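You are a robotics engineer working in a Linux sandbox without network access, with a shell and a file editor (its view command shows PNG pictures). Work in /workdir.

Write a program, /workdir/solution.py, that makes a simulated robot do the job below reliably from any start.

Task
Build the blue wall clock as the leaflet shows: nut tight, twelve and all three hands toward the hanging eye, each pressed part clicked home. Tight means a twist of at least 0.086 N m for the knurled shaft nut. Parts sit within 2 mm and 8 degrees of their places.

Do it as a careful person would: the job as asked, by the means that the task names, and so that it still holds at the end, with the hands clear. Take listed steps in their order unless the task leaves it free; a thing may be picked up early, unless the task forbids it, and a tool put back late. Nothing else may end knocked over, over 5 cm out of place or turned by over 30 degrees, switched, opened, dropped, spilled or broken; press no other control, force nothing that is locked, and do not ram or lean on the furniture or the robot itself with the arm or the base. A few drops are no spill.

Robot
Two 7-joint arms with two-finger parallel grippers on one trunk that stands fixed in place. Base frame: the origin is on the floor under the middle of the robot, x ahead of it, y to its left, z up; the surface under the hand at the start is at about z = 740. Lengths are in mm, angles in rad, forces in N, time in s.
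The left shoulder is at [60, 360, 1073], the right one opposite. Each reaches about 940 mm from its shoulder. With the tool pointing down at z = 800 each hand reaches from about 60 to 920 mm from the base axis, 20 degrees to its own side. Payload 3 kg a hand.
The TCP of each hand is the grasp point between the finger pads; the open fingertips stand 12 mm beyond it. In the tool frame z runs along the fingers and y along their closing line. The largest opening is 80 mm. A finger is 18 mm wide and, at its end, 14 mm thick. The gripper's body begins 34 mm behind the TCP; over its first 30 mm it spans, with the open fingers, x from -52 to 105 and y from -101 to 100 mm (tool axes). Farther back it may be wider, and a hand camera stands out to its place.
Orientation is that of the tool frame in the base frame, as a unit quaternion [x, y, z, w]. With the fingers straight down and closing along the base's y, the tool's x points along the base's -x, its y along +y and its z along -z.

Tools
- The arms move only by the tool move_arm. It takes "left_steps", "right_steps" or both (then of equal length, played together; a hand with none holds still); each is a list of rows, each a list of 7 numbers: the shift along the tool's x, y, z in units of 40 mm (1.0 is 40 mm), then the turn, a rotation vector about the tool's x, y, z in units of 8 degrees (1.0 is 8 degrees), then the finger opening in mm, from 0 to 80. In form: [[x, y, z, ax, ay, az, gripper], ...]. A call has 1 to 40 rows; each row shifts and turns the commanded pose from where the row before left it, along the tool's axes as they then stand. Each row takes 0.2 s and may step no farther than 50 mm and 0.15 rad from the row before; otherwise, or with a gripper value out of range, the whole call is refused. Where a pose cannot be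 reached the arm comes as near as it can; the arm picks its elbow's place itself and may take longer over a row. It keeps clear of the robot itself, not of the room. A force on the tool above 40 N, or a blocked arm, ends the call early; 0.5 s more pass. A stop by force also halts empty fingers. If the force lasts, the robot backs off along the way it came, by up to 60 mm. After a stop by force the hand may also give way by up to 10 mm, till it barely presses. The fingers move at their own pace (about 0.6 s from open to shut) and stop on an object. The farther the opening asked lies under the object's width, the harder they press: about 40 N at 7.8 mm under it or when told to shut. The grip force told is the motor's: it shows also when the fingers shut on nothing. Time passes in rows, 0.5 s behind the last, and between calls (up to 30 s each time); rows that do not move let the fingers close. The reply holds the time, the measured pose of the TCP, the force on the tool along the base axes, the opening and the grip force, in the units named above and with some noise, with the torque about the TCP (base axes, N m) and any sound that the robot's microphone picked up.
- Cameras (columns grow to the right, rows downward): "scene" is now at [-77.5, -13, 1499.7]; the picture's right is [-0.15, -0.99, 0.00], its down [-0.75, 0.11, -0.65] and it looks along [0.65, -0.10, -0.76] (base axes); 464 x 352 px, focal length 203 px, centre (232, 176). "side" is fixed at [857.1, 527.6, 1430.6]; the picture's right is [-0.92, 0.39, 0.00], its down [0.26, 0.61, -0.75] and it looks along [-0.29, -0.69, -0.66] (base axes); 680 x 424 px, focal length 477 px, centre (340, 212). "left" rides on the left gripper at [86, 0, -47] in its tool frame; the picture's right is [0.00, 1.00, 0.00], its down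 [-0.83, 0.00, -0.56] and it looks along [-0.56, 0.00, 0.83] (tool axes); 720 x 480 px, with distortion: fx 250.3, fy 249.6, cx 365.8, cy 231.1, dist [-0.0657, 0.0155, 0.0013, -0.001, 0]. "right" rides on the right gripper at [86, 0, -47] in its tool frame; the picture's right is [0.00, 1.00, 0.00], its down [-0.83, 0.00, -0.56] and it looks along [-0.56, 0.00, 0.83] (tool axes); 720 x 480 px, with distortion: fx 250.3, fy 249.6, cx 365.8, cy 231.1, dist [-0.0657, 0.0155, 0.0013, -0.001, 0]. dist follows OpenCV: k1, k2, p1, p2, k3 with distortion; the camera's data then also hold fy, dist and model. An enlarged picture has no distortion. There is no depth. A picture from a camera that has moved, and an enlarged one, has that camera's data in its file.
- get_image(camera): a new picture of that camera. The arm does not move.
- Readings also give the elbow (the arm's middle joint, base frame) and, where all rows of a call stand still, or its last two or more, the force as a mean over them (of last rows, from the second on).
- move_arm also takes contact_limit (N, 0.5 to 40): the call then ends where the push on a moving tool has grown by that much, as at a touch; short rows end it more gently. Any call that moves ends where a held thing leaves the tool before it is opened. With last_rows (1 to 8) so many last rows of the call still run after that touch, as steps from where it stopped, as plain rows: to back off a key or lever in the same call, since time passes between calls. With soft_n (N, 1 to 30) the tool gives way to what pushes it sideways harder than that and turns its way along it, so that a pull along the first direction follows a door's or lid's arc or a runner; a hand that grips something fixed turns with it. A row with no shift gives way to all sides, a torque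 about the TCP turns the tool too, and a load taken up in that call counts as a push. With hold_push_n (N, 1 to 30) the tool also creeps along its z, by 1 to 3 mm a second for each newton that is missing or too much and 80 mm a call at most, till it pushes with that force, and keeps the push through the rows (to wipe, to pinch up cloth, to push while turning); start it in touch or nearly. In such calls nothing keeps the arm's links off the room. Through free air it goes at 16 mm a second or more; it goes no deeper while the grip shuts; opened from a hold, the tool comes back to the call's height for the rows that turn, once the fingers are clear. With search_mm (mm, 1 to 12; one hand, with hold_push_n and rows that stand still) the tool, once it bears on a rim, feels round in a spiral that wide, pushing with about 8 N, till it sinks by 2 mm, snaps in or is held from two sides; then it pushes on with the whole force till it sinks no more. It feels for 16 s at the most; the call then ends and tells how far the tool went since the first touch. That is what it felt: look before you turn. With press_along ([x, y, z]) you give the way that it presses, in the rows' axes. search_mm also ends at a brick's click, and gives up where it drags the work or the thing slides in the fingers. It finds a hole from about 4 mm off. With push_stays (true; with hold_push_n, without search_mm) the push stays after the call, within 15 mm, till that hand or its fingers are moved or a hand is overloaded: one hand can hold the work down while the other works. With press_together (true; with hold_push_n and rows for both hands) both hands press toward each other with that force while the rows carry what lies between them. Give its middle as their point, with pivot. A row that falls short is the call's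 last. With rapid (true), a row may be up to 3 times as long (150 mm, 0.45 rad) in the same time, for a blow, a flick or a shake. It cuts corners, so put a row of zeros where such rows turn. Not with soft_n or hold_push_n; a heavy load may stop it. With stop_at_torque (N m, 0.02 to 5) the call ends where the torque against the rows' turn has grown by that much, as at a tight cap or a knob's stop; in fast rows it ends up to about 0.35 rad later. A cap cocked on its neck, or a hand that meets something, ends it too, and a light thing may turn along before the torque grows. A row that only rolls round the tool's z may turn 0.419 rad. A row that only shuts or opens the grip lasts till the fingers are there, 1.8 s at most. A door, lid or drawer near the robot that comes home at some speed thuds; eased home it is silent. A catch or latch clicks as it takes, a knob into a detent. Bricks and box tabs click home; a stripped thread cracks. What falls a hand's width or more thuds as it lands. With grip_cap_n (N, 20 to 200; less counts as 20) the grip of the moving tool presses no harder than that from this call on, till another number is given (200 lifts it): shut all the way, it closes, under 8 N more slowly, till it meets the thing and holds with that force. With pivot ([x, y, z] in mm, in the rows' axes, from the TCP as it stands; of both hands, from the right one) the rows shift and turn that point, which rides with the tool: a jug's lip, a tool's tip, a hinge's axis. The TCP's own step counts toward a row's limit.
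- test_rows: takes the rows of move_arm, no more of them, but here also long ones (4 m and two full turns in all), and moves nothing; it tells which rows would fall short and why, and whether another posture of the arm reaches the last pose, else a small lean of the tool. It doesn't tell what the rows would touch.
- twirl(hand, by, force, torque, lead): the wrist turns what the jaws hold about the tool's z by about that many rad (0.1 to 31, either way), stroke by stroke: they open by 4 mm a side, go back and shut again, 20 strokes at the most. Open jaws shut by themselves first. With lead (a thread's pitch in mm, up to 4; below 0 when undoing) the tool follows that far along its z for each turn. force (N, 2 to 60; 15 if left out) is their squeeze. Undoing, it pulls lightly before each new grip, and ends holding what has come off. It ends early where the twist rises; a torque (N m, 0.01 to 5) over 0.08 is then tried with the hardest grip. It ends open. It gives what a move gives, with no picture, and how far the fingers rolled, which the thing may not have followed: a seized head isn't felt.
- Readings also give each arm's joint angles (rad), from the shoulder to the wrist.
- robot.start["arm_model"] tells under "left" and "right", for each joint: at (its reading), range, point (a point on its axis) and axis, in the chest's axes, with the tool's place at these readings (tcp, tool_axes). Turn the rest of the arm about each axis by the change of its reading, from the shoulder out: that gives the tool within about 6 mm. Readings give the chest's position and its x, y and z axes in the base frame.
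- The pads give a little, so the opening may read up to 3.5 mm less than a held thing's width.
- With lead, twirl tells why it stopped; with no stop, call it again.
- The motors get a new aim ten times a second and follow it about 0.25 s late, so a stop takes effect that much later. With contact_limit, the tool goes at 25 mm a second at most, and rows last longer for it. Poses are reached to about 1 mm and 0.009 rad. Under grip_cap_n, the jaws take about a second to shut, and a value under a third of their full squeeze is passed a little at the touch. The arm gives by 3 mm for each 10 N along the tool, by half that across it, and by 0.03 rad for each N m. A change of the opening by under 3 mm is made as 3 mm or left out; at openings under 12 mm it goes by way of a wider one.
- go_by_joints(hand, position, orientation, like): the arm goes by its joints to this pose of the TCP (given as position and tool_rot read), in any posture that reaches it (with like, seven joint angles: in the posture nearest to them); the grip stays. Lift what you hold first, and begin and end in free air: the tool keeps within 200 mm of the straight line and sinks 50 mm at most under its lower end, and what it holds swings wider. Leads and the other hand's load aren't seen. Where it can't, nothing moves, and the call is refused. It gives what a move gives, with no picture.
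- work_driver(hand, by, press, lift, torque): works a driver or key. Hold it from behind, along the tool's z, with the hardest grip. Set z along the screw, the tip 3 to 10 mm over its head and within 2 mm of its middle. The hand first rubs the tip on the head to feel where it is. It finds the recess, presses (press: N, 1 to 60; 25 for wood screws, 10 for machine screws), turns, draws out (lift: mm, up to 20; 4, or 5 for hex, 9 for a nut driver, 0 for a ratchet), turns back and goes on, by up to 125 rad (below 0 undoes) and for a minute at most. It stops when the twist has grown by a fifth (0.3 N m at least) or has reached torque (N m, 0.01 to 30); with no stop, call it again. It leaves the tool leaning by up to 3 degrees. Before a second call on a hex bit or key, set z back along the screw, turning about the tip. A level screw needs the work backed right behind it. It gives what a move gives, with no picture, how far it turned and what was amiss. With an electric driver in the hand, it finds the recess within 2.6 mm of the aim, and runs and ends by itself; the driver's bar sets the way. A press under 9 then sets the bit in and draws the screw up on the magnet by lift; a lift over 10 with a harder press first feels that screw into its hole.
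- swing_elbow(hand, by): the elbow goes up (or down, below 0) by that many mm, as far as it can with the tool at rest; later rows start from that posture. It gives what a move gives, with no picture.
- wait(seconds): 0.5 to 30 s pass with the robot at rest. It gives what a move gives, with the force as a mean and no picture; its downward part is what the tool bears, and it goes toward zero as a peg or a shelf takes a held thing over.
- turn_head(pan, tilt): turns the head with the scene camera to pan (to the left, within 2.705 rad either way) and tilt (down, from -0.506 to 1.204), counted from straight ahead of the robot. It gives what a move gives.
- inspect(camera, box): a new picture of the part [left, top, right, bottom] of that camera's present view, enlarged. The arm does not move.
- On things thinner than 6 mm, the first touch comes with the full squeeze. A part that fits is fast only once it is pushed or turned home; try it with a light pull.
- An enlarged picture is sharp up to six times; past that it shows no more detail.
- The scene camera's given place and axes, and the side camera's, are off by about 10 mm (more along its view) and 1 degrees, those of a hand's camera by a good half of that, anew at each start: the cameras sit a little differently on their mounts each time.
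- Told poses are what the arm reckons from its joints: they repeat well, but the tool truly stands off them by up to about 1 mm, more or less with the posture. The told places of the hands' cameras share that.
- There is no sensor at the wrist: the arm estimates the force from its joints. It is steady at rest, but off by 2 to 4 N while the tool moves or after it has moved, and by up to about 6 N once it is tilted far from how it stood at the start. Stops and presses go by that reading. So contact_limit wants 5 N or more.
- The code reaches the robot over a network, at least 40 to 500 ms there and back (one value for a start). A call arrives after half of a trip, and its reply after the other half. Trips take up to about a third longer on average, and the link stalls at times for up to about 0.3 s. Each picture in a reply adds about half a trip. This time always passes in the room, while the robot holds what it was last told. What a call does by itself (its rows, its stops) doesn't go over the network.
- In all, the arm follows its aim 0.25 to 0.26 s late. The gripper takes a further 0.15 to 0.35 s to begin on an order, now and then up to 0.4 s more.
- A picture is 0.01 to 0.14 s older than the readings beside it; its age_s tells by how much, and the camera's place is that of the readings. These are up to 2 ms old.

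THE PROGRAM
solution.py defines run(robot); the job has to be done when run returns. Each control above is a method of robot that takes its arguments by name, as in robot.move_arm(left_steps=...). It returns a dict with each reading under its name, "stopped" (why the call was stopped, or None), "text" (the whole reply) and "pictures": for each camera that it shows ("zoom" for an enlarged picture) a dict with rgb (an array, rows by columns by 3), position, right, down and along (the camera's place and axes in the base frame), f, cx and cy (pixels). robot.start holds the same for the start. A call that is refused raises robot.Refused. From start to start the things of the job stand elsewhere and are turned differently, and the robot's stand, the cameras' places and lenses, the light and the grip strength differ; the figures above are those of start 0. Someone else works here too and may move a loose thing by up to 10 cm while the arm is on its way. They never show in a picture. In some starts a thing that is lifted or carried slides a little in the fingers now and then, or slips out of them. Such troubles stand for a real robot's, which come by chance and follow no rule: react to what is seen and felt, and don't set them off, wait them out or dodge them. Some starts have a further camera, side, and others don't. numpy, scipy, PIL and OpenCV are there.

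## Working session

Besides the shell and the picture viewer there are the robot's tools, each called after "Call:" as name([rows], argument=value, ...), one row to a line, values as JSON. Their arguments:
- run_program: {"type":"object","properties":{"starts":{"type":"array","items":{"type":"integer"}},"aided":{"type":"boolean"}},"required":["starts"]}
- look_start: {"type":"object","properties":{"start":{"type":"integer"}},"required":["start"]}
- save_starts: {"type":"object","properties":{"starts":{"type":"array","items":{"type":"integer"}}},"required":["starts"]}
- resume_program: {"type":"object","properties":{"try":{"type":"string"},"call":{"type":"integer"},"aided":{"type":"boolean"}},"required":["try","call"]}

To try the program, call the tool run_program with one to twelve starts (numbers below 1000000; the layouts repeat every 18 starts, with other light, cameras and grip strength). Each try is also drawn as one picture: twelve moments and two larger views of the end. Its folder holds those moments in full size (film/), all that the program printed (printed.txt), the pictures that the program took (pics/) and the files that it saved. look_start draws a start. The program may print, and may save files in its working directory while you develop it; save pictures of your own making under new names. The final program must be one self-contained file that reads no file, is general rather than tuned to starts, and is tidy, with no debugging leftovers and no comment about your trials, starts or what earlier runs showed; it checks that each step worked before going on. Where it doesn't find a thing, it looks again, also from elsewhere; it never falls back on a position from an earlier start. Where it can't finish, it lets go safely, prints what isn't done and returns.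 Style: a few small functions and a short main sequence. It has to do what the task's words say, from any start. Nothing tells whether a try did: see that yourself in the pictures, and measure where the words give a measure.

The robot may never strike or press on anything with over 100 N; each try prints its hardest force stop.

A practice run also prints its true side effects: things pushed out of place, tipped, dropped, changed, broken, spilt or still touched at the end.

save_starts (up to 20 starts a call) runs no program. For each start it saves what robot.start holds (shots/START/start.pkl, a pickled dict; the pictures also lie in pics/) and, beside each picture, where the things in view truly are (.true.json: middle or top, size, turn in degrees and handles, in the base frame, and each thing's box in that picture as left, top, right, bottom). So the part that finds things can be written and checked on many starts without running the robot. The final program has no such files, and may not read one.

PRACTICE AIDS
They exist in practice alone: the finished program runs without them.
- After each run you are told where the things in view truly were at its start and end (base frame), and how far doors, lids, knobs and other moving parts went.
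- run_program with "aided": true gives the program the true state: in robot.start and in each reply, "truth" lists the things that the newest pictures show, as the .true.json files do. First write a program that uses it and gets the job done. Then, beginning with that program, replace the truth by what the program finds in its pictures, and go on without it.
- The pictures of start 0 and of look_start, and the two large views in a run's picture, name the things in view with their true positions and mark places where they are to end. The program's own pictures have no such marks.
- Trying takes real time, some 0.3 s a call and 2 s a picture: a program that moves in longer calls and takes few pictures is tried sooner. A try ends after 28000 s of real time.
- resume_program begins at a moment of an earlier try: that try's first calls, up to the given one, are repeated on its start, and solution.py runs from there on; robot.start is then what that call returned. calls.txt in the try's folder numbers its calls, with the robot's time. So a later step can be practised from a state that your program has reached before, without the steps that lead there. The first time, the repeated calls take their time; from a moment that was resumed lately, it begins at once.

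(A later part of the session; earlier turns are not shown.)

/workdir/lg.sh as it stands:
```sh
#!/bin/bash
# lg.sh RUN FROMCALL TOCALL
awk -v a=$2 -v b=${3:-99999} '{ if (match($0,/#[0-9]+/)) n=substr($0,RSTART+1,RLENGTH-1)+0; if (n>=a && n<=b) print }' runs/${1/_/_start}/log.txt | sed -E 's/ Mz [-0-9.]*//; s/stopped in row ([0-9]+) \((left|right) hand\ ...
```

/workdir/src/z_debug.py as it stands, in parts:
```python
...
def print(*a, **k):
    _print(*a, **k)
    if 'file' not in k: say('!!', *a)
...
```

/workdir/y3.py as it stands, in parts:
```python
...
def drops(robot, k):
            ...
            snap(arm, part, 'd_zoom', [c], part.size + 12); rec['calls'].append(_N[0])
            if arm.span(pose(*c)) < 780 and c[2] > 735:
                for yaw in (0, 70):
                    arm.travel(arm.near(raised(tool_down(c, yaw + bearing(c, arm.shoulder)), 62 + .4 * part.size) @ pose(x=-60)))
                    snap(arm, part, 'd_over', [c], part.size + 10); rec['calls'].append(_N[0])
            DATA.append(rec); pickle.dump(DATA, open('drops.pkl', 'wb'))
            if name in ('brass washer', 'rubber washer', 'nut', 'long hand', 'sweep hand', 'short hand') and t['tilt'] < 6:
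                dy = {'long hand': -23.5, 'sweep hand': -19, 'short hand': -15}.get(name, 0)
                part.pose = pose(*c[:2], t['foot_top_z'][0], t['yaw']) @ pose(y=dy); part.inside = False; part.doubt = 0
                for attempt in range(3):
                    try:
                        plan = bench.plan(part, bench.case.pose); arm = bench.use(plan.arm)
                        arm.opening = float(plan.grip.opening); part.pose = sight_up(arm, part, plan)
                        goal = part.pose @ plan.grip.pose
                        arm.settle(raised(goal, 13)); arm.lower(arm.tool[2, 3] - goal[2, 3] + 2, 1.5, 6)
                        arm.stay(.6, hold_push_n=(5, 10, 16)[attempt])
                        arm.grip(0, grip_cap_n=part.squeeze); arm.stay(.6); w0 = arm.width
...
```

View /workdir/runs/019_start12/film.png

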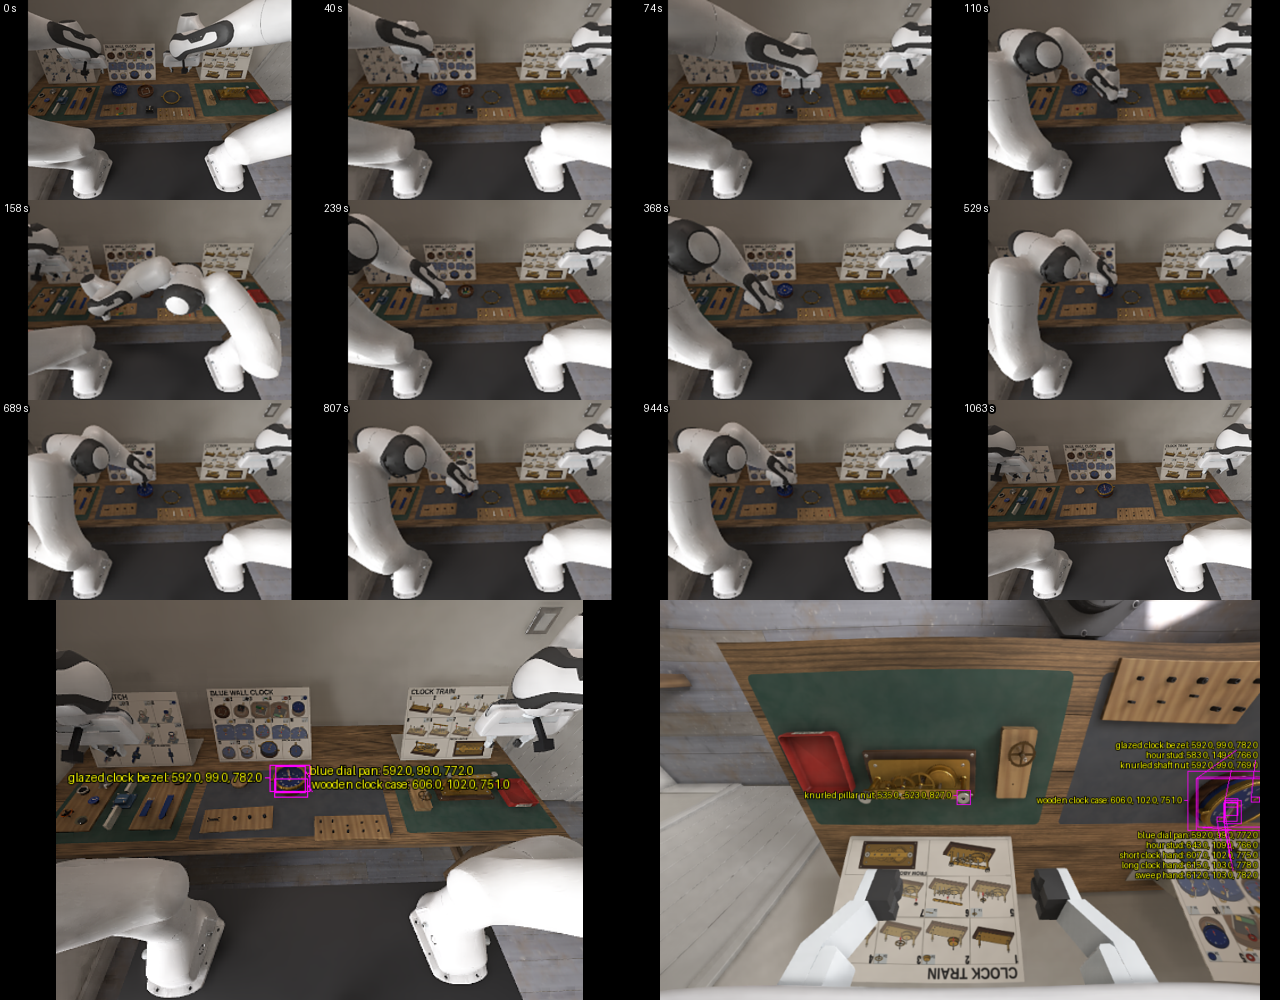

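```bash
cd /workdir; for s in 1 3 7 8 9; do echo "== $s"; grep -h "^DROP\|^PINCH\|trouble\|Traceback" runs/019_start$s/log.txt | sed -E "s/'centre'://; s/'yaw'/y/; s/'foot_top_z'/z/; s/[{}']//g; s/\.0//g" | cut -c1-170; done
```

```text
== 1
drop trouble brass washer it has left the fingers
DROP rubber washer f 0.21 from [517.7 153.1] [ [506, 167, 750], y: -88, tilt: 0, z: [749, 751]]
PINCH rubber washer 0 width 17.6 17.2 tips over foot -0.49
pinch trouble it has left the fingers
pinch trouble it is not where it was
pinch trouble it is not where it was
DROP nut f 0.74 from [617.3  14.6] [ [601, 27, 755], y: -88, tilt: 0, z: [752, 758]]
PINCH nut 0 width 16.4 16.4 tips over foot -06
DROP stud at 12 f 00 from [450.1 -41.2] [ [453, -45, 765], y: -100, tilt: 49, z: [757, 774]]
DROP stud at 3 f 0.74 from [6.195e+02 200e-01] [ [584, 11, 750], y: -119, tilt: 90, z: [744, 757]]
DROP short hand f 00 from [ 444.9 -141.3] [ [460, -143, 760], y: -96, tilt: 0, z: [759, 762]]
PINCH short hand 0 width 10.5 10.5 tips over foot -7.31
DROP stud at 6 f 0.11 from [491.8 -69.6] [ [494, -82, 754], y: -167, tilt: 180, z: [749, 760]]
DROP long hand f 0.59 from [ 519.4 -110.8] [ [513, -154, 749], y: 75, tilt: 175, z: [745, 753]]
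DROP stud at 9 f 09 from [518.5 -40. ] [ [554, -33, 744], y: 116, tilt: 49, z: [736, 753]]
DROP sweep hand f 0.26 from [ 504.4 -161.5] [ [508, -185, 751], y: -94, tilt: 0, z: [749, 753]]
PINCH sweep hand 0 width 0 0 tips over foot 9.67
PINCH sweep hand 1 width 0 0 tips over foot 9.86
PINCH sweep hand 2 width 0 0 tips over foot 9.62
DROP bezel f 00 from [ 689.  -295.7] [ [648, -228, 747], y: 120, tilt: 0, z: [740, 755]]
== 3
DROP brass washer f 00 from [407.2 139.6] [ [407, 141, 760], y: -90, tilt: 0, z: [759, 760]]
PINCH brass washer 0 width 18.7 18.7 tips over foot -7.19
DROP rubber washer f 00 from [406.9 195.3] [ [407, 195, 760], y: -90, tilt: 0, z: [759, 761]]
PINCH rubber washer 0 width 20.6 20.6 tips over foot -7.31
DROP nut f 0.56 from [519.6  27.6] [ [499, 38, 766], y: -90, tilt: 0, z: [763, 769]]
PINCH nut 0 width 16.6 16.6 tips over foot -06
DROP stud at 12 f 0.30 from [441.6 -78.3] [ [441, -88, 745], y: -52, tilt: 180, z: [740, 751]]
DROP stud at 3 f 00 from [ 356.1 -190.4] [ [358, -194, 761], y: -89, tilt: 0, z: [756, 767]]
DROP short hand f 0.12 from [ 414.2 -184.9] [ [429, -181, 750], y: -79, tilt: 1, z: [749, 752]]
PINCH short hand 0 width 10.6 10.6 tips over foot -0.82
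DROP stud at 6 f 0.17 from [453.  -88.8] [ [455, -89, 745], y: -23, tilt: 90, z: [738, 753]]
DROP long hand f 00 from [ 381.  -299.2] [ [404, -295, 760], y: -79, tilt: 0, z: [759, 762]]
PINCH long hand 0 width 9.1 9.1 tips over foot -3.89
DROP stud at 9 f 0.48 from [493.4 -69. ] [ [503, -71, 745], y: -26, tilt: 180, z: [740, 751]]
DROP sweep hand f 00 from [ 391.6 -354.3] [ [411, -350, 761], y: -78, tilt: 0, z: [759, 763]]
PINCH sweep hand 0 width 7.7 7.7 tips over foot -3.93
DROP bezel f 07 from [ 563.4 -271.3] [ [569, -209, 747], y: -92, tilt: 0, z: [740, 755]]
== 7
DROP brass washer f 0.35 from [499.9 113.7] [ [476, 134, 741], y: -90, tilt: 0, z: [740, 741]]
PINCH brass washer 0 width 0 0 tips over foot 9.37
PINCH brass washer 1 width 0 0 tips over foot 10.77
PINCH brass washer 2 width 0 0 tips over foot 10.63
drop trouble rubber washer it is not where it was
drop trouble nut it is not where it was
DROP stud at 12 f 0.68 from [542.6  21.7] [ [527, -7, 745], y: -46, tilt: 90, z: [738, 753]]
DROP stud at 3 f 0.53 from [511.6  16.3] [ [495, 0, 745], y: -66, tilt: 180, z: [740, 751]]
DROP short hand f 00 from [ 376.1 -141.3] [ [390, -140, 760], y: -86, tilt: 0, z: [759, 762]]
PINCH short hand 0 width 10.5 10.5 tips over foot -3.43
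DROP stud at 6 f 00 from [419.6 -88.5] [ [416, -86, 761], y: -86, tilt: 0, z: [756, 767]]
DROP long hand f 0.65 from [534.3 -13.4] [ [538, -34, 741], y: -86, tilt: 0, z: [740, 743]]
PINCH long hand 0 width 9.2 9.2 tips over foot 08
DROP stud at 9 f 00 from [415.8 -44.7] [ [414, -43, 763], y: -113, tilt: 41, z: [754, 772]]
DROP sweep hand f 0.59 from [521.2 -49.4] [ [536, -56, 741], y: 80, tilt: 176, z: [737, 746]]
DROP bezel f 0.56 from [572.7 -35.7] [ [638, -77, 747], y: -169, tilt: 0, z: [740, 755]]
== 8
DROP brass washer f 00 from [435.8 344.7] [ [436, 347, 760], y: -100, tilt: 0, z: [759, 760]]
PINCH brass washer 0 width 19.2 19.2 tips over foot -6.41
DROP rubber washer f 0.78 from [650.2 157.8] [ [619, 194, 741], y: -171, tilt: 180, z: [740, 742]]
DROP nut f 00 from [425.1 290.6] [ [426, 292, 762], y: -100, tilt: 0, z: [759, 764]]
PINCH nut 0 width 16.6 16.6 tips over foot -5.17
DROP stud at 12 f 0.55 from [605.1 120.9] [ [587, 121, 745], y: -87, tilt: 180, z: [740, 751]]
DROP stud at 3 f 0.64 from [641.4 114.3] [ [600, 90, 745], y: 52, tilt: 180, z: [740, 751]]
DROP short hand f 07 from [469.2  31.9] [ [475, 26, 750], y: -95, tilt: 0, z: [749, 752]]
PINCH short hand 0 width 0 0 tips over foot 9.35
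PINCH short hand 1 width 0 0 tips over foot 9.56
PINCH short hand 2 width 0 0 tips over foot 9.75
drop trouble stud at 6 it is not where it was
drop trouble long hand it is not where it was
drop trouble stud at 9 it is not where it was
drop trouble sweep hand it is not where it was
DROP bezel f 0.13 from [669.4 -29. ] [ [743, -74, 747], y: 157, tilt: 0, z: [740, 755]]
== 9
DROP brass washer f 0.64 from [649.3  68.3] [ [658, 57, 751], y: 169, tilt: 147, z: [743, 759]]
DROP rubber washer f 00 from [502.2 264.7] [ [502, 264, 761], y: -80, tilt: 8, z: [758, 764]]
DROP nut f 0.32 from [603.9  92.8] [ [595, 106, 743], y: -80, tilt: 0, z: [740, 746]]
PINCH nut 0 width 16.5 16.5 tips over foot -0.31
DROP stud at 12 f 0.53 from [663.9  22.3] [ [647, 3, 749], y: 21, tilt: 49, z: [740, 758]]
DROP stud at 3 f 0.46 from [621.   19.4] [ [613, 15, 744], y: -92, tilt: 49, z: [736, 753]]
DROP short hand f 0.70 from [668.9  17.6] [ [639, 1, 750], y: -146, tilt: 56, z: [743, 756]]
DROP stud at 6 f 0.63 from [663.8  30. ] [ [648, 36, 752], y: -75, tilt: 136, z: [743, 760]]
DROP long hand f 0.70 from [669.6   9.8] [ [678, -5, 752], y: 138, tilt: 163, z: [744, 760]]
DROP stud at 9 f 00 from [564.   43.7] [ [559, 46, 761], y: -90, tilt: 0, z: [756, 767]]
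DROP sweep hand f 0.12 from [ 557.2 -113.5] [ [566, -127, 751], y: -91, tilt: 0, z: [749, 753]]
PINCH sweep hand 0 width 0 0 tips over foot 9.18
pinch trouble it is not where it was
pinch trouble it is not where it was
DROP bezel f 0.18 from [ 674.8 -172.4] [ [695, -120, 747], y: 75, tilt: 0, z: [740, 755]]
```

```bash
cd /workdir; python3 - <<'E'
import glob,re
for f in sorted(glob.glob('runs/01[6789]_*/log.txt')):
    out=[];cur=None
    for l in open(f):
        if 'grabbed' in l: cur=None
        m=re.match(r'hand#(\d+) (.*?) \[(\S+) (\S+) (\S+) \| (\S+) (\S+) (\S+)\] q(\S+)',l)
        if m:
            v=[float(x) for x in m.groups()[2:]]
            if cur is None: cur=v
            else:
                d=[a-b for a,b in zip(v,cur)]
                if abs(d[2])>.6 or abs(d[0])>.8 or abs(d[4])>3 or abs(d[5])>3 or v[6]<.4: out.append(f"#{m[1]} {m[2][:6]} dx{d[0]:.1f} dz{d[2]:.1f} r{d[4]:.0f},{d[5]:.0f} q{v[6]:.2f}")
                cur=v
    print(f[5:-8], '; '.join(out))
E
W=160 ./lg.sh 019_1 60 100 | grep -A14 "grab brass"
```

```text
016_start12 
016_start14 
016_start15 
016_start3 
016_start4 #154 batter dx6.6 dz-4.0 r0,15 q0.49
016_start9 
017_start0 #200 dial dx0.1 dz-0.6 r-0,-0 q0.71
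017_start1 
017_start12 
017_start14 
017_start15 
017_start2 
017_start4 
017_start6 
018_start0 
018_start12 #88 moveme dx-7.4 dz-3.6 r1,-12 q0.60; #91 moveme dx1.2 dz-1.0 r-0,-0 q0.66; #208 dial dx-0.1 dz-0.6 r1,0 q0.96; #490 stud a dx-0.0 dz-0.8 r-0,0 q0.90
018_start14 #186 batter dx0.1 dz0.7 r1,0 q0.90
018_start2 
018_start5 #90 moveme dx0.2 dz-4.4 r0,0 q0.71; #143 batter dx1.4 dz-0.8 r1,0 q0.87; #186 rubber dx0.0 dz0.0 r0,0 q0.03
019_start1 
019_start10 #109 moveme dx-0.8 dz0.4 r-0,-1 q0.75
019_start11 #150 batter dx-1.1 dz0.4 r-3,0 q0.55; #656 short  dx-1.3 dz0.8 r0,0 q0.37; #686 long h dx0.0 dz0.0 r0,0 q0.32; #758 bezel dx-0.1 dz-0.6 r0,-1 q0.63
019_start12 #97 moveme dx-5.4 dz-4.2 r-0,-13 q0.66; #659 short  dx0.0 dz0.0 r0,0 q0.15; #684 long h dx0.0 dz0.0 r0,0 q0.21; #737 bezel dx-0.3 dz-0.1 r-0,-1 q0.35; #739 bezel dx0.0 dz0.0 r0,0 q0.28
019_start14 #130 batter dx0.0 dz0.0 r0,0 q0.14; #133 batter dx0.0 dz0.0 r0,0 q0.02; #143 batter dx0.0 dz0.0 r0,0 q0.19; #146 batter dx0.0 dz0.0 r0,0 q0.26
019_start15 
019_start2 #153 batter dx-0.9 dz0.5 r-1,0 q0.90
019_start3 #343 long h dx0.9 dz-0.9 r-1,1 q0.70
019_start6 #148 batter dx0.1 dz0.9 r1,0 q0.96
019_start7 
019_start8 
019_start9 
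==== #68 grab brass washer clock [629.83 7.6 739.59 | -83.1]
  #69 l [516.8 137.9 819.9 | -30.1] w30.4/30 g0 F -0.1 -0.3 1.3
see#70 sight_up brass washer [466.25 167.37 759.05 | -30.0] q0.86 d[-0.08 0.3 1.45 | -0.0]
  #71 l [466.3 167.6 794.0 | -30.1] w30.4/30 g0 F 2.5 -0.6 -1.7
see#72 sight_up brass washer [467.43 166.7 758.81 | -30.0] q0.9 d[1.35 0.01 -0.24 | 0.0]
  #73 l [466.4 167.4 784.4 | -30.0] w30.4/30 g0 F 0.3 1.2 0.1
  #74 l [466.4 167.6 783.3 | -30.0] w30.4/30 g0 F 0.7 1.3 0.2
  #75 l [466.7 167.7 771.1 | -30.0] w30.4/30 g0 F 0.5 1.4 0.6 contact=8
  #76 l [466.6 167.5 771.2 | -30.0] w18.7/0 g18 F 0.7 1.6 -0.6 grip_ca=20
  #77 l [466.6 167.5 771.2 | -30.0] w18.7/0 g18 F 0.8 1.6 -0.6
   grabbed [466.1 167.53 760.15 | -30.0] cost 53 left
  #78 l [466.6 167.5 777.0 | -30.0] w0.8/0 g0 F 0.2 0.4 -1.5  | stopped in row 3 (left hand): the held thing left the tool
drop trouble brass washer it has left the fingers
  #79 l [466.9 167.5 777.4 | -30.0] w0.8/0 g0 F -0.1 0.5 -1.5
  #80 l [466.9 167.5 777.4 | -30.0] w7.4/7 g0 F 0.0 0.6 -1.5
```

```bash
cd /workdir; W=170 ./lg.sh 019_15 220 237; grep -B12 -A3 "heard: snap" runs/019_start12/log.txt | sed -E 's/ Mz [-0-9.]*//; s/; the commanded pose is now the measured one//' | cut -c1-150 | tail -34
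```

```text
  #220 l [656.1 10.1 786.9 | -28.6] w1.3/0 g38 F 2.0 -0.6 1.2
  #221 l [655.8 10.1 786.5 | -28.6] w6.5/7 g0 F 1.5 -0.8 0.1
  #222 l [655.6 9.8 821.0 | -28.6] w6.5/7 g0 F 0.8 -0.6 -1.3
==== #222 fasten dial clock [625.54 -45.46 740.43 | -87.8]
==== #222 check dial clock [625.54 -45.46 740.43 | -87.8]
see#223 see_clock dial [625.87 -44.95 765.88 | -88.1] q0.97 d[-0.5 0.35 -0.25 | -0.2]
see#224 check dial [625.79 -44.88 765.9 | -88.1] q0.98 d[-0.07 -0.08 -1.23 | -0.0]
   check z 0.02
SOUNDS dial []
==== #224 build_in brass washer clock [625.87 -44.95 740.18 | -88.1]
==== #224 grab brass washer clock [625.87 -44.95 740.18 | -88.1]
  #225 l [509.8 146.7 819.8 | -29.9] w30.4/30 g0 F 1.0 0.2 1.7
see#226 sight_up brass washer [457.66 176.22 757.4 | -30.0] q0.76 d[-0.98 -0.1 0.72 | 0.0]
  #227 l [457.4 175.4 792.2 | -29.9] w30.4/30 g0 F 2.1 -1.0 -0.1
see#228 sight_up brass washer [458.05 175.85 759.1 | -30.0] q0.9 d[0.53 -0.13 1.7 | 0.0]
  #229 l [457.0 175.8 781.8 | -30.0] w30.4/30 g0 F 1.1 -1.7 0.2
  #230 l [457.9 176.3 780.9 | -29.9] w30.4/30 g0 F 0.7 -1.1 0.4
  #231 l [458.3 175.9 767.8 | -29.9] w30.4/30 g0 F 1.0 -1.0 1.1 contact=8
  #232 l [458.0 175.9 767.8 | -30.0] w18.7/0 g18 F 1.6 -0.4 1.3 grip_ca=20
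  #233 l [458.0 175.9 767.8 | -30.0] w18.7/0 g18 F 1.6 -0.4 1.1
   grabbed [457.66 176.22 757.41 | -30.0] cost 54 left
hand#234 brass washer [4.14 -0.32 -11.24 | 0.0 -2.9 -0.1] q0.64 was [-0.41 0.1 -10.39 | 0.0] free [-4.52 -0.34 11.51]
  #235 l [458.0 176.2 776.4 | -30.0] w18.7/0 g18 F 0.9 -0.8 -0.5
  #236 l [458.3 176.2 811.8 | -29.9] w18.7/0 g18 F 1.8 0.5 -0.8
==== #236 insert brass washer clock [625.87 -44.95 740.18 | -88.1]
  #237 l [662.5 -65.6 880.2 | -28.1] w18.7/0 g18 F 1.4 -1.1 0.4
--
hand#707 sweep hand [-0.26 -0.01 -13.05 | -90.0 -0.4 0.1] q0.74 was [-0.88 -0.61 -12.64 | -89.6 0.1 -0.1] free [-2.000e-02 -1.000e-02  1.325e+01]
  #708 t974.6 r [347.30 -227.40 780.90 | -0.6 -0.1 -0.1] w7.4/0 g43 F -0.2 0.7 -0.1  | 
  #709 t975.9 r [346.90 -227.60 816.50 | -0.6 -0.0 -0.1] w7.4/0 g43 F 0.5 1.0 -0.6  | 
==== #709 insert sweep hand clock [592.44 98.95 741.26 | -79.0 -0.0 0.0]
  #710 t979.5 r [634.90 108.00 880.90 | 11.3 -0.1 -0.1] w7.4/0 g43 F -0.5 0.6 -0.3  | 
see#711 see_clock dial [592.82 98.45 766.62 | -79.1 -0.0 0.0] q0.77 moved [0.56 0.28 -0.33 | -0.2 -0.0 -0.0] 2.2s
hand#712 sweep hand [-0.50 -0.01 -12.83 | -90.0 -0.3 -0.2] q0.81 was [-0.26 -0.01 -13.05 | -90.0 -0.4 0.1] free [ 5.900e-01 -1.000e-02  1.276e+01]
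  #713 t982.1 r [593.40 98.50 806.40 | 10.7 -0.2 0.4] w7.4/0 g43 F 0.6 0.6 0.3  | 
see#714 see_clock dial [592.75 98.26 767.29 | -79.1 -0.0 0.0] q0.61 moved [0.18 -0.11 0.67 | 0.0 -0.0 0.0] 2.1s
hand#715 sweep hand [-0.74 -0.04 -12.65 | -90.0 -0.6 -0.1] q0.81 was [-0.50 -0.01 -12.83 | -90.0 -0.3 -0.2] free [ 0.85 -0.04 12.57]
  #716 t984.1 r [593.30 98.80 800.60 | 11.3 0.0 -0.1] w7.4/0 g43 F -0.3 -0.3 0.5  | 
   off after settle [-0.29 -0.14 5.47 | 0.3 -0.7 -0.1]
  #717 t986.2 r [593.10 98.70 794.70 | 11.1 -0.1 -0.0] w7.4/0 g43 F -0.9 0.3 1.9 hold_pu=8 search_=3 | the right tool went since the first touch: [-0.
   off after stay [-0.26 -0.33 -0.43 | 0.2 -0.6 0.0]
   off after press [-0.26 -0.33 -0.43 | 0.2 -0.6 0.0]
  #718 t987.2 r [593.10 98.70 794.80 | 11.1 -0.2 -0.0] w7.4/0 g43 F -0.4 0.3 1.1  | 
--
  #752 t1034.6 r [592.90 99.50 826.80 | 10.6 -0.2 -0.2] w60.0/60 g0 F 0.6 1.0 0.6  | 
  #753 t1035.6 r [592.80 98.70 816.20 | 10.6 -0.1 -0.2] w60.0/60 g0 F 0.1 0.5 1.4  | 
  #754 t1036.6 r [593.00 98.70 815.00 | 10.6 -0.2 -0.2] w60.0/60 g0 F -0.4 0.6 1.0  | 
  #755 t1037.7 r [592.90 98.80 813.90 | 10.6 -0.2 -0.2] w60.0/60 g0 F -0.8 -0.1 1.1  | 
  #756 t1040.3 r [593.00 99.50 803.60 | 10.6 -0.2 -0.2] w60.0/60 g0 F 0.3 -0.3 1.8 contact=6 | stopped in row 9 (right hand): the force on the tool ch
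   tips after lower [-0.61 0.17 15.29 | 89.8 -0.2 -0.2]
  #757 t1041.4 r [593.00 99.10 803.40 | 10.6 -0.2 -0.1] w60.2/60 g0 F 0.3 0.3 3.9  | 
  #758 t1042.3 r [593.00 99.20 803.30 | 10.6 -0.3 -0.1] w60.2/60 g1 F 0.5 -0.3 9.3  | 
  #759 t1043.3 r [593.20 99.30 803.20 | 10.6 -0.4 -0.2] w60.2/60 g0 F -0.1 -0.9 12.4  | 
  #760 t1044.4 r [593.40 99.40 803.00 | 10.6 -0.4 -0.2] w60.2/60 g0 F -1.8 -2.2 16.2  | 
  #761 t1045.3 r [593.30 99.30 802.90 | 10.6 -0.5 -0.0] w60.2/60 g0 F -0.3 -1.4 18.7  | 
  #762 t1046.4 r [593.30 99.30 802.80 | 10.6 -0.5 -0.0] w60.2/60 g0 F -1.4 -2.4 22.2  | 
  #763 t1047.4 r [592.80 98.90 800.90 | 10.6 -0.5 -0.0] w60.2/60 g0 F -1.8 -0.6 24.3  | heard: snap, snap
   tips after press [-0.10 -0.08 12.59 | 89.8 -0.5 -0.0]
  #764 t1048.4 r [592.90 98.90 800.90 | 10.6 -0.5 -0.0] w60.2/60 g0 F -1.9 -0.5 24.6  | 
  #765 t1049.6 r [592.80 98.80 801.00 | 10.6 -0.5 0.1] w60.0/60 g0 F 2.9 3.8 11.9  | 
```

```bash
cd /workdir; for s in 11 10; do grep -A28 "push_home bezel" runs/019_start$s/log.txt | sed -E 's/ Mz [-0-9.]*//; s/; the commanded pose is now the measured one//; s/moved.*//' | cut -c1-130 | tail -17; done; python3 sh.py 500 3 019_15:226,228,234 019_2:239 019_12:659,739
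```

```text
  #781 t918.6 l [685.50 58.20 802.20 | 3.8 -0.5 -0.2] w59.6/60 g0 F -2.0 1.6 11.7  | 
  #782 t919.4 l [685.50 58.10 802.10 | 3.8 -0.5 -0.2] w59.6/60 g0 F -1.2 1.7 14.9  | 
  #783 t920.2 l [685.50 58.20 801.80 | 3.8 -0.4 -0.4] w59.6/60 g0 F -2.4 1.1 17.7  | 
  #784 t920.9 l [685.30 57.70 801.30 | 3.8 -0.6 -0.2] w59.6/60 g0 F -1.8 0.9 19.9  | heard: snap
   tips after press [0.79 0.27 14.37 | 89.8 -0.6 -0.2]
  #785 t921.7 l [685.30 57.70 801.30 | 3.8 -0.6 -0.2] w59.6/60 g0 F -1.8 1.0 20.0  | 
  #786 t922.7 l [685.20 57.80 801.40 | 3.7 -0.6 -0.2] w59.3/60 g0 F 3.2 -0.8 10.1  | 
  #787 t923.5 l [684.80 58.20 801.50 | 3.6 -0.5 -0.1] w59.1/60 g0 F 1.6 -0.6 6.0  | 
  #788 t924.2 l [684.40 58.70 801.30 | 3.7 -0.3 -0.1] w59.3/60 g0 F 0.6 0.7 3.5  | 
  #789 t925.2 l [683.10 59.80 833.70 | 3.8 -0.2 -0.2] w59.6/60 g0 F -0.5 1.3 0.7  | 
==== #789 check bezel clock [685.10 58.42 740.03 | -86.0 0.0 0.0]
see#790 see_clock dial [684.23 58.35 766.55 | -85.9 0.0 0.0] q0.51 
see#791 check bezel [684.15 58.17 775.31 | -86.2 0.0 0.0] q0.40 
   check z -0.44
SOUNDS bezel ['snap']
!! The clock is built.
  #792 t926.4 l [683.40 60.10 834.10 | 3.8 -0.2 -0.2] w59.6/60 g0 F -0.8 1.5 1.1  | 
  #823 t1189.4 l [709.70 67.90 803.20 | -2.3 0.0 0.2] w60.0/60 g0 F -0.7 -1.4 11.2  | 
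  #824 t1190.5 l [709.50 68.30 801.10 | -2.3 -0.1 0.1] w60.0/60 g0 F 0.0 -0.7 12.5  | heard: snap, snap
   tips after press [-0.20 0.52 12.76 | 89.9 -0.1 0.1]
  #825 t1191.5 l [709.50 68.30 801.10 | -2.3 -0.1 0.1] w60.0/60 g0 F 0.4 -0.7 12.1  | 
  #826 t1192.6 l [709.50 68.30 801.20 | -2.3 0.0 0.1] w60.0/60 g0 F 0.6 -0.4 7.5  | 
  #827 t1193.7 l [709.20 68.20 801.30 | -2.2 0.1 0.2] w60.0/60 g0 F 3.0 -1.4 2.8  | 
  #828 t1195.0 l [708.20 68.20 835.10 | -2.3 0.2 0.3] w60.0/60 g0 F 2.5 -0.2 -1.5  | 
==== #828 check bezel clock [708.99 68.14 741.44 | -92.1 -0.0 0.0]
see#829 see_clock dial [708.68 68.29 765.84 | -92.0 -0.0 0.0] q0.62 
see#830 check bezel [708.40 68.39 775.62 | -92.0 -0.0 0.0] q0.61 
   check z 0.59
SOUNDS bezel ['snap', 'snap']
!! The clock is built.
  #831 t1197.4 l [708.30 68.30 835.40 | -2.3 0.2 0.3] w60.0/60 g0 F 2.0 -0.2 -1.2  | 
  #832 t1199.2 l [708.30 68.30 835.30 | -1.8 0.2 0.3] w66.0/66 g0 F 2.4 -0.7 -1.4  | 
  #833 t1200.5 l [708.10 68.20 869.60 | -1.8 0.2 0.3] w66.0/66 g0 F 1.1 -0.5 -0.8  | 
  #834 t1205.1 l [420.60 521.50 1079.00 | -0.3 -0.1 -0.2] w66.0/66 g0 F 2.0 -1.4 0.4  | 
```

View /tmp/a.png

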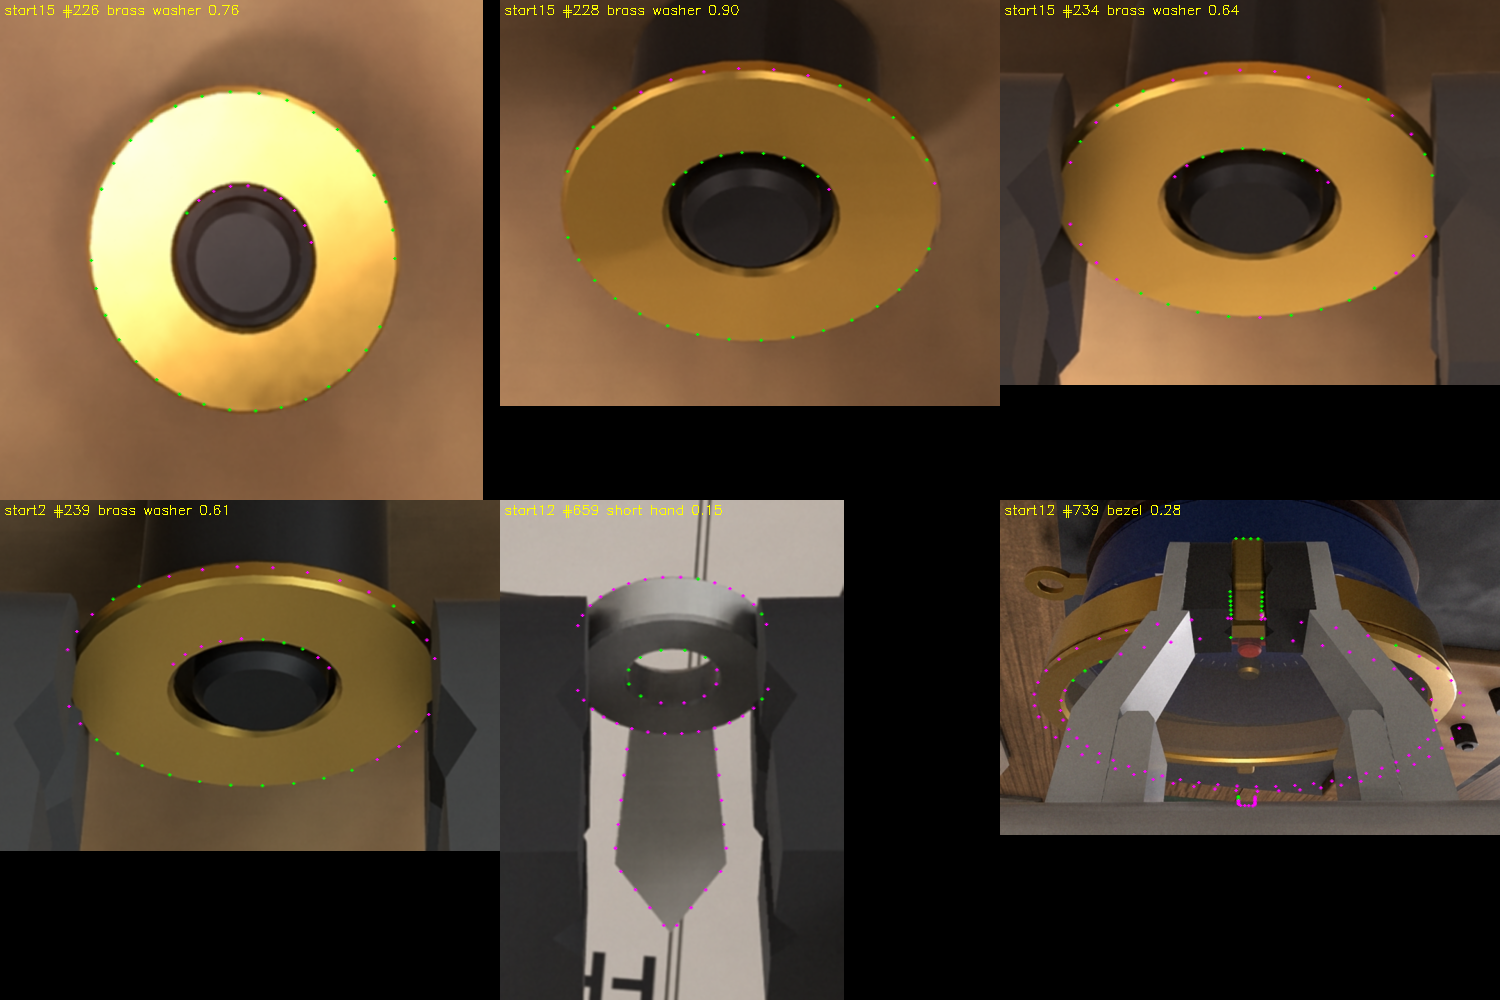

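```bash
cd /workdir
W=150 ./lg.sh 019_14 118 160
```

```text
see#118 sight_up battery [620.01 461.21 747.52 | 4.4] q0.45 d[-1.28 -0.14 0.26 | 0.0 -0.6 -0.0]
  #119 l [605.7 460.1 770.9 | 4.2] w23.5/24 g0 F 1.0 0.4 0.2
  #120 l [605.8 460.5 769.8 | 4.2] w23.5/24 g0 F 0.9 1.5 1.0
  #121 l [605.7 460.2 768.8 | 4.2] w23.5/24 g0 F 1.7 1.0 0.5
  #122 l [605.6 460.3 755.7 | 4.2] w23.5/24 g0 F -0.6 0.7 1.0 contact=8
  #123 l [605.6 460.3 755.7 | 4.2] w12.6/0 g43 F -0.5 0.6 1.0 grip_ca=200.0
  #124 l [605.6 460.3 755.7 | 4.2] w12.6/0 g43 F -0.6 0.6 1.0
   grabbed [621.0 461.39 746.74 | 4.2] cost 55 left
hand#125 battery [15.43 -0.05 -8.99 | -0.1] q0.0 was [15.43 -0.05 -8.99 | -0.1] free [-14.92  -0.11   8.39]
  #126 l [605.7 460.4 764.6 | 4.2] w12.6/0 g43 F 1.2 0.5 -1.7
  #127 l [605.8 460.2 799.1 | 4.2] w12.6/0 g43 F 2.2 1.8 -1.3
==== #127 insert battery clock [712.43 144.08 740.45 | -79.5]
  #128 l [730.0 93.6 841.1 | -79.4] w12.6/0 g43 F -0.5 2.2 -1.9
see#129 see_clock movement [712.26 144.03 745.12 | -79.6] q0.93 d[0.02 -0.18 0.37 | -0.1]
hand#130 battery [15.43 -0.05 -8.99 | -0.1] q0.14 was [15.43 -0.05 -8.99 | -0.1] free [-15.35   0.1    8.96]
  #131 l [690.8 156.0 788.9 | -79.8] w12.6/0 g43 F 0.4 1.5 -0.6
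see#132 see_clock movement [712.22 143.48 745.27 | -79.6] q0.81 d[0.53 -0.14 0.15 | -0.0]
hand#133 battery [15.43 -0.05 -8.99 | -0.1] q0.02 was [15.43 -0.05 -8.99 | -0.1] free [-16.21   0.04   8.95]
  #134 l [691.7 156.0 782.3 | -79.3] w12.6/0 g43 F 0.5 0.5 -1.7
   off after settle [-0.13 0.23 19.95 | 0.1]
  #135 l [691.9 156.4 777.9 | -79.3] w12.6/0 g43 F 0.9 -0.9 0.9 contact=6 | stopped in row 6 (left hand): the force on the tool changed by as much as 
   off after lower [-0.48 0.5 15.55 | 0.1]
  #136 l [694.1 159.6 777.3 | -79.6] w12.6/0 g43 F -5.4 2.2 8.1 hold_pu=8 search_=3 | the left tool went since the first touch: [1.9, 3.4, -0.5]
   off after stay [-3.26 3.16 14.91 | -0.2]
!! battery: it did not go in
  #137 l [694.1 159.6 777.3 | -79.6] w12.6/0 g43 F -4.7 1.8 6.8 seconds=0.6
  #138 l [694.2 159.5 777.3 | -79.6] w12.6/0 g43 F -4.6 1.7 6.7
  #139 l [694.3 159.6 777.3 | -79.1 0.3 0.5] w12.6/0 g43 F 0.5 1.7 2.7
  #140 l [693.2 159.7 804.8 | -79.1] w12.6/0 g43 F 1.9 0.0 -2.1
==== #140 insert battery clock [712.25 143.99 740.75 | -79.5]
  #141 l [730.3 94.2 842.2 | -79.1] w12.6/0 g43 F 0.1 1.5 -1.3
see#142 see_clock movement [711.91 144.1 744.92 | -79.6] q0.97 d[-0.17 -0.31 -0.13 | -0.1]
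hand#143 battery [15.43 -0.05 -8.99 | -0.1] q0.19 was [15.43 -0.05 -8.99 | -0.1] free [-15.09   0.11   8.89]
  #144 l [691.7 156.1 788.2 | -79.7] w12.6/0 g43 F 1.2 1.4 -2.3
see#145 see_clock movement [712.32 143.54 745.12 | -79.6] q0.75 d[0.63 0.3 0.2 | 0.0]
hand#146 battery [15.43 -0.05 -8.99 | -0.1] q0.26 was [15.43 -0.05 -8.99 | -0.1] free [-15.97   0.05   9.2 ]
  #147 l [691.4 156.9 782.5 | -79.7 0.5 0.2] w12.6/0 g43 F 0.4 0.5 -0.7
  #148 l [691.3 156.2 783.5 | -79.7 0.5 0.2] w12.6/0 g43 F -0.1 0.5 -1.6
   off after settle [-0.04 0.03 20.38 | -0.1 0.6 0.2]
  #149 l [691.5 155.8 777.2 | -79.7 0.5 0.2] w12.6/0 g43 F 1.1 0.6 0.4 contact=6 | stopped in row 7 (left hand): the force on the tool changed by as m
   off after lower [0.39 0.15 14.08 | -0.1 0.6 0.2]
  #150 l [691.5 155.8 777.2 | -79.7 0.5 0.2] w12.6/0 g44 F 1.1 0.9 0.6
  #151 l [691.5 155.8 777.2 | -79.7 0.5 0.2] w18.7/19 g0 F 1.1 0.7 0.4
  #152 l [691.4 156.5 811.6 | -79.7 0.5 0.2] w18.7/19 g0 F 1.1 0.1 -1.0
==== #152 fasten battery clock [711.91 144.32 741.4 | -79.6]
==== #152 check battery clock [711.91 144.32 741.4 | -79.6]
see#153 see_clock movement [712.28 143.78 745.17 | -79.6] q0.89 d[0.6 0.27 -0.53 | 0.0]
see#154 check battery [695.33 139.5 756.9 | -74.9] q0.12 d[1.16 0.76 -3.82 | 4.7]
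  #155 l [729.7 93.1 841.4 | -79.7] w18.7/19 g0 F -1.0 2.0 -1.2
see#156 see_clock movement [712.24 144.06 745.0 | -79.6] q0.91 d[-0.29 0.01 -0.17 | 0.0]
see#157 check battery [693.26 140.86 765.04 | -83.5] q0.17 d[-0.27 -1.05 4.49 | -3.9]
!! battery: it is not seen in its seat
  #158 l [729.8 93.3 841.5 | -79.7] w18.7/19 g0 F -1.0 2.1 -1.2 seconds=0.6
  #159 l [729.8 93.3 841.5 | -79.7] w18.7/19 g0 F -1.0 2.1 -1.2
  #160 l [729.8 93.3 841.5 | -79.7] w24.6/25 g0 F -1.0 2.0 -1.2
```

```bash
cd /workdir; for s in 6 11; do echo == $s; awk '/build_in battery/,/build_in rubber/' runs/019_start$s/log.txt | grep -E "^see|^hand|off after|grabbed|!!|search" | sed -E 's/ Mz [-0-9.]*//; s/moved.*//; s/was .*//; s/; the commanded.*//' | cut -c1-190 | head -24; done
```

```text
== 6
see#119 sight_up battery [598.84 396.87 753.48 | 13.2 -1.3 0.0] q0.93 
see#121 sight_up battery [597.76 396.95 756.49 | 13.1 0.5 0.0] q0.85 
   grabbed [598.74 396.83 753.76 | 13.2 0.0 0.0] cost 55 left
hand#127 battery [12.99 0.11 -5.54 | 0.3 0.5 -0.3] q0.92 
see#131 see_clock movement [729.39 85.48 744.64 | -74.2 -0.0 0.0] q0.86 
hand#132 battery [12.74 0.14 -5.41 | 0.2 0.7 -0.3] q0.91 
see#134 see_clock movement [729.84 85.56 744.88 | -73.9 -0.0 0.0] q0.80 
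hand#135 battery [12.85 0.13 -5.47 | 0.1 0.6 -0.3] q1.00 
   off after settle [-0.35 0.18 19.91 | 0.3 1.3 -1.4]
   off after lower [-0.11 0.32 15.81 | 0.3 1.3 -1.4]
  #141 t164.7 l [708.00 90.20 774.80 | -75.7 0.8 -0.8] w13.1/0 g33 F 4.0 2.8 7.9 hold_pu=8 search_=3 | the left tool went since the first touch: [-1.0, -3.1, 0.1]
   off after stay [2.64 -1.56 15.97 | -1.1 1.5 -1.1]
!! battery: it did not go in
see#147 see_clock movement [730.09 82.58 744.98 | -73.8 -0.0 0.0] q0.88 
hand#148 battery [12.98 0.02 -4.61 | -0.3 1.7 -0.3] q0.96 
see#150 see_clock movement [730.60 82.29 745.53 | -73.7 -0.0 0.0] q0.82 
hand#151 battery [12.84 0.04 -4.54 | -0.3 1.7 -0.3] q1.00 
   off after settle [0.00 -0.41 19.88 | 0.1 0.0 -0.1]
   off after lower [0.00 -0.41 16.08 | 0.1 0.0 -0.1]
  #155 t194.1 l [709.80 94.30 774.60 | -73.7 -1.7 0.4] w13.1/0 g32 F -1.0 0.0 8.5 hold_pu=8 search_=3 | the left tool went since the first touch: [1.3, 3.7, 0.1]
   off after stay [-3.48 1.92 16.08 | -0.1 -0.0 0.1]
!! battery: it did not go in
see#161 see_clock movement [727.41 79.64 744.94 | -76.2 -0.0 0.0] q0.88 
hand#162 battery [13.03 0.08 -4.47 | -0.0 2.0 -0.3] q0.93 
== 11
see#121 sight_up battery [595.01 168.19 753.77 | -89.6 -1.2 0.0] q0.91 
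see#123 sight_up battery [594.92 169.61 756.30 | -89.5 0.1 0.0] q0.89 
   grabbed [595.04 168.52 754.48 | -89.6 0.0 0.0] cost 67 left
hand#130 battery [-15.81 0.12 -5.97 | -0.4 -0.1 -0.2] q0.74 
see#134 see_clock movement [751.45 62.83 744.87 | -85.7 -0.0 0.0] q0.90 
hand#135 battery [-16.20 0.13 -5.79 | -0.5 -0.1 -0.2] q0.60 
see#137 see_clock movement [751.37 63.20 744.89 | -85.5 -0.0 0.0] q0.70 
hand#138 battery [-16.16 0.16 -5.79 | -0.5 0.1 -0.2] q0.71 
   off after settle [-0.28 -0.27 20.07 | 0.1 -0.1 -0.0]
   off after lower [-0.04 0.21 15.57 | 0.1 -0.1 -0.0]
  #142 t139.7 l [735.70 42.50 774.40 | -85.2 0.1 0.4] w13.1/0 g41 F 2.6 8.1 6.3 hold_pu=8 search_=3 | the left tool went since the first touch: [0.4, -2.5, -0.1]
   off after stay [2.79 1.01 15.74 | -0.2 0.2 0.2]
!! battery: it did not go in
see#149 see_clock movement [750.56 59.32 744.99 | -86.8 -0.0 0.0] q0.91 
hand#150 battery [-17.26 0.01 -5.43 | 0.1 -2.8 -0.2] q0.55 
see#152 see_clock movement [750.42 60.13 745.35 | -86.8 -0.0 0.0] q0.74 
hand#153 battery [-16.76 -0.02 -5.69 | 0.2 -3.1 -0.2] q0.68 
   off after settle [0.51 -0.57 20.26 | 0.0 0.4 -0.3]
   off after lower [0.43 -0.25 17.05 | 0.0 0.4 -0.1]
  #158 t168.3 l [734.80 44.70 774.80 | -88.3 2.9 0.0] w13.1/0 g41 F -6.4 1.2 9.7 hold_pu=8 search_=3 | the left tool went since the first touch: [2.2, 3.4, -0.1]
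   off after stay [-2.91 2.09 16.59 | -1.4 -0.2 -0.1]
!! battery: it did not go in
see#164 see_clock movement [748.90 60.76 745.20 | -84.6 -0.0 0.0] q0.91 
hand#165 battery [-16.29 -0.05 -5.78 | 0.2 -2.9 -0.2] q0.68 
```

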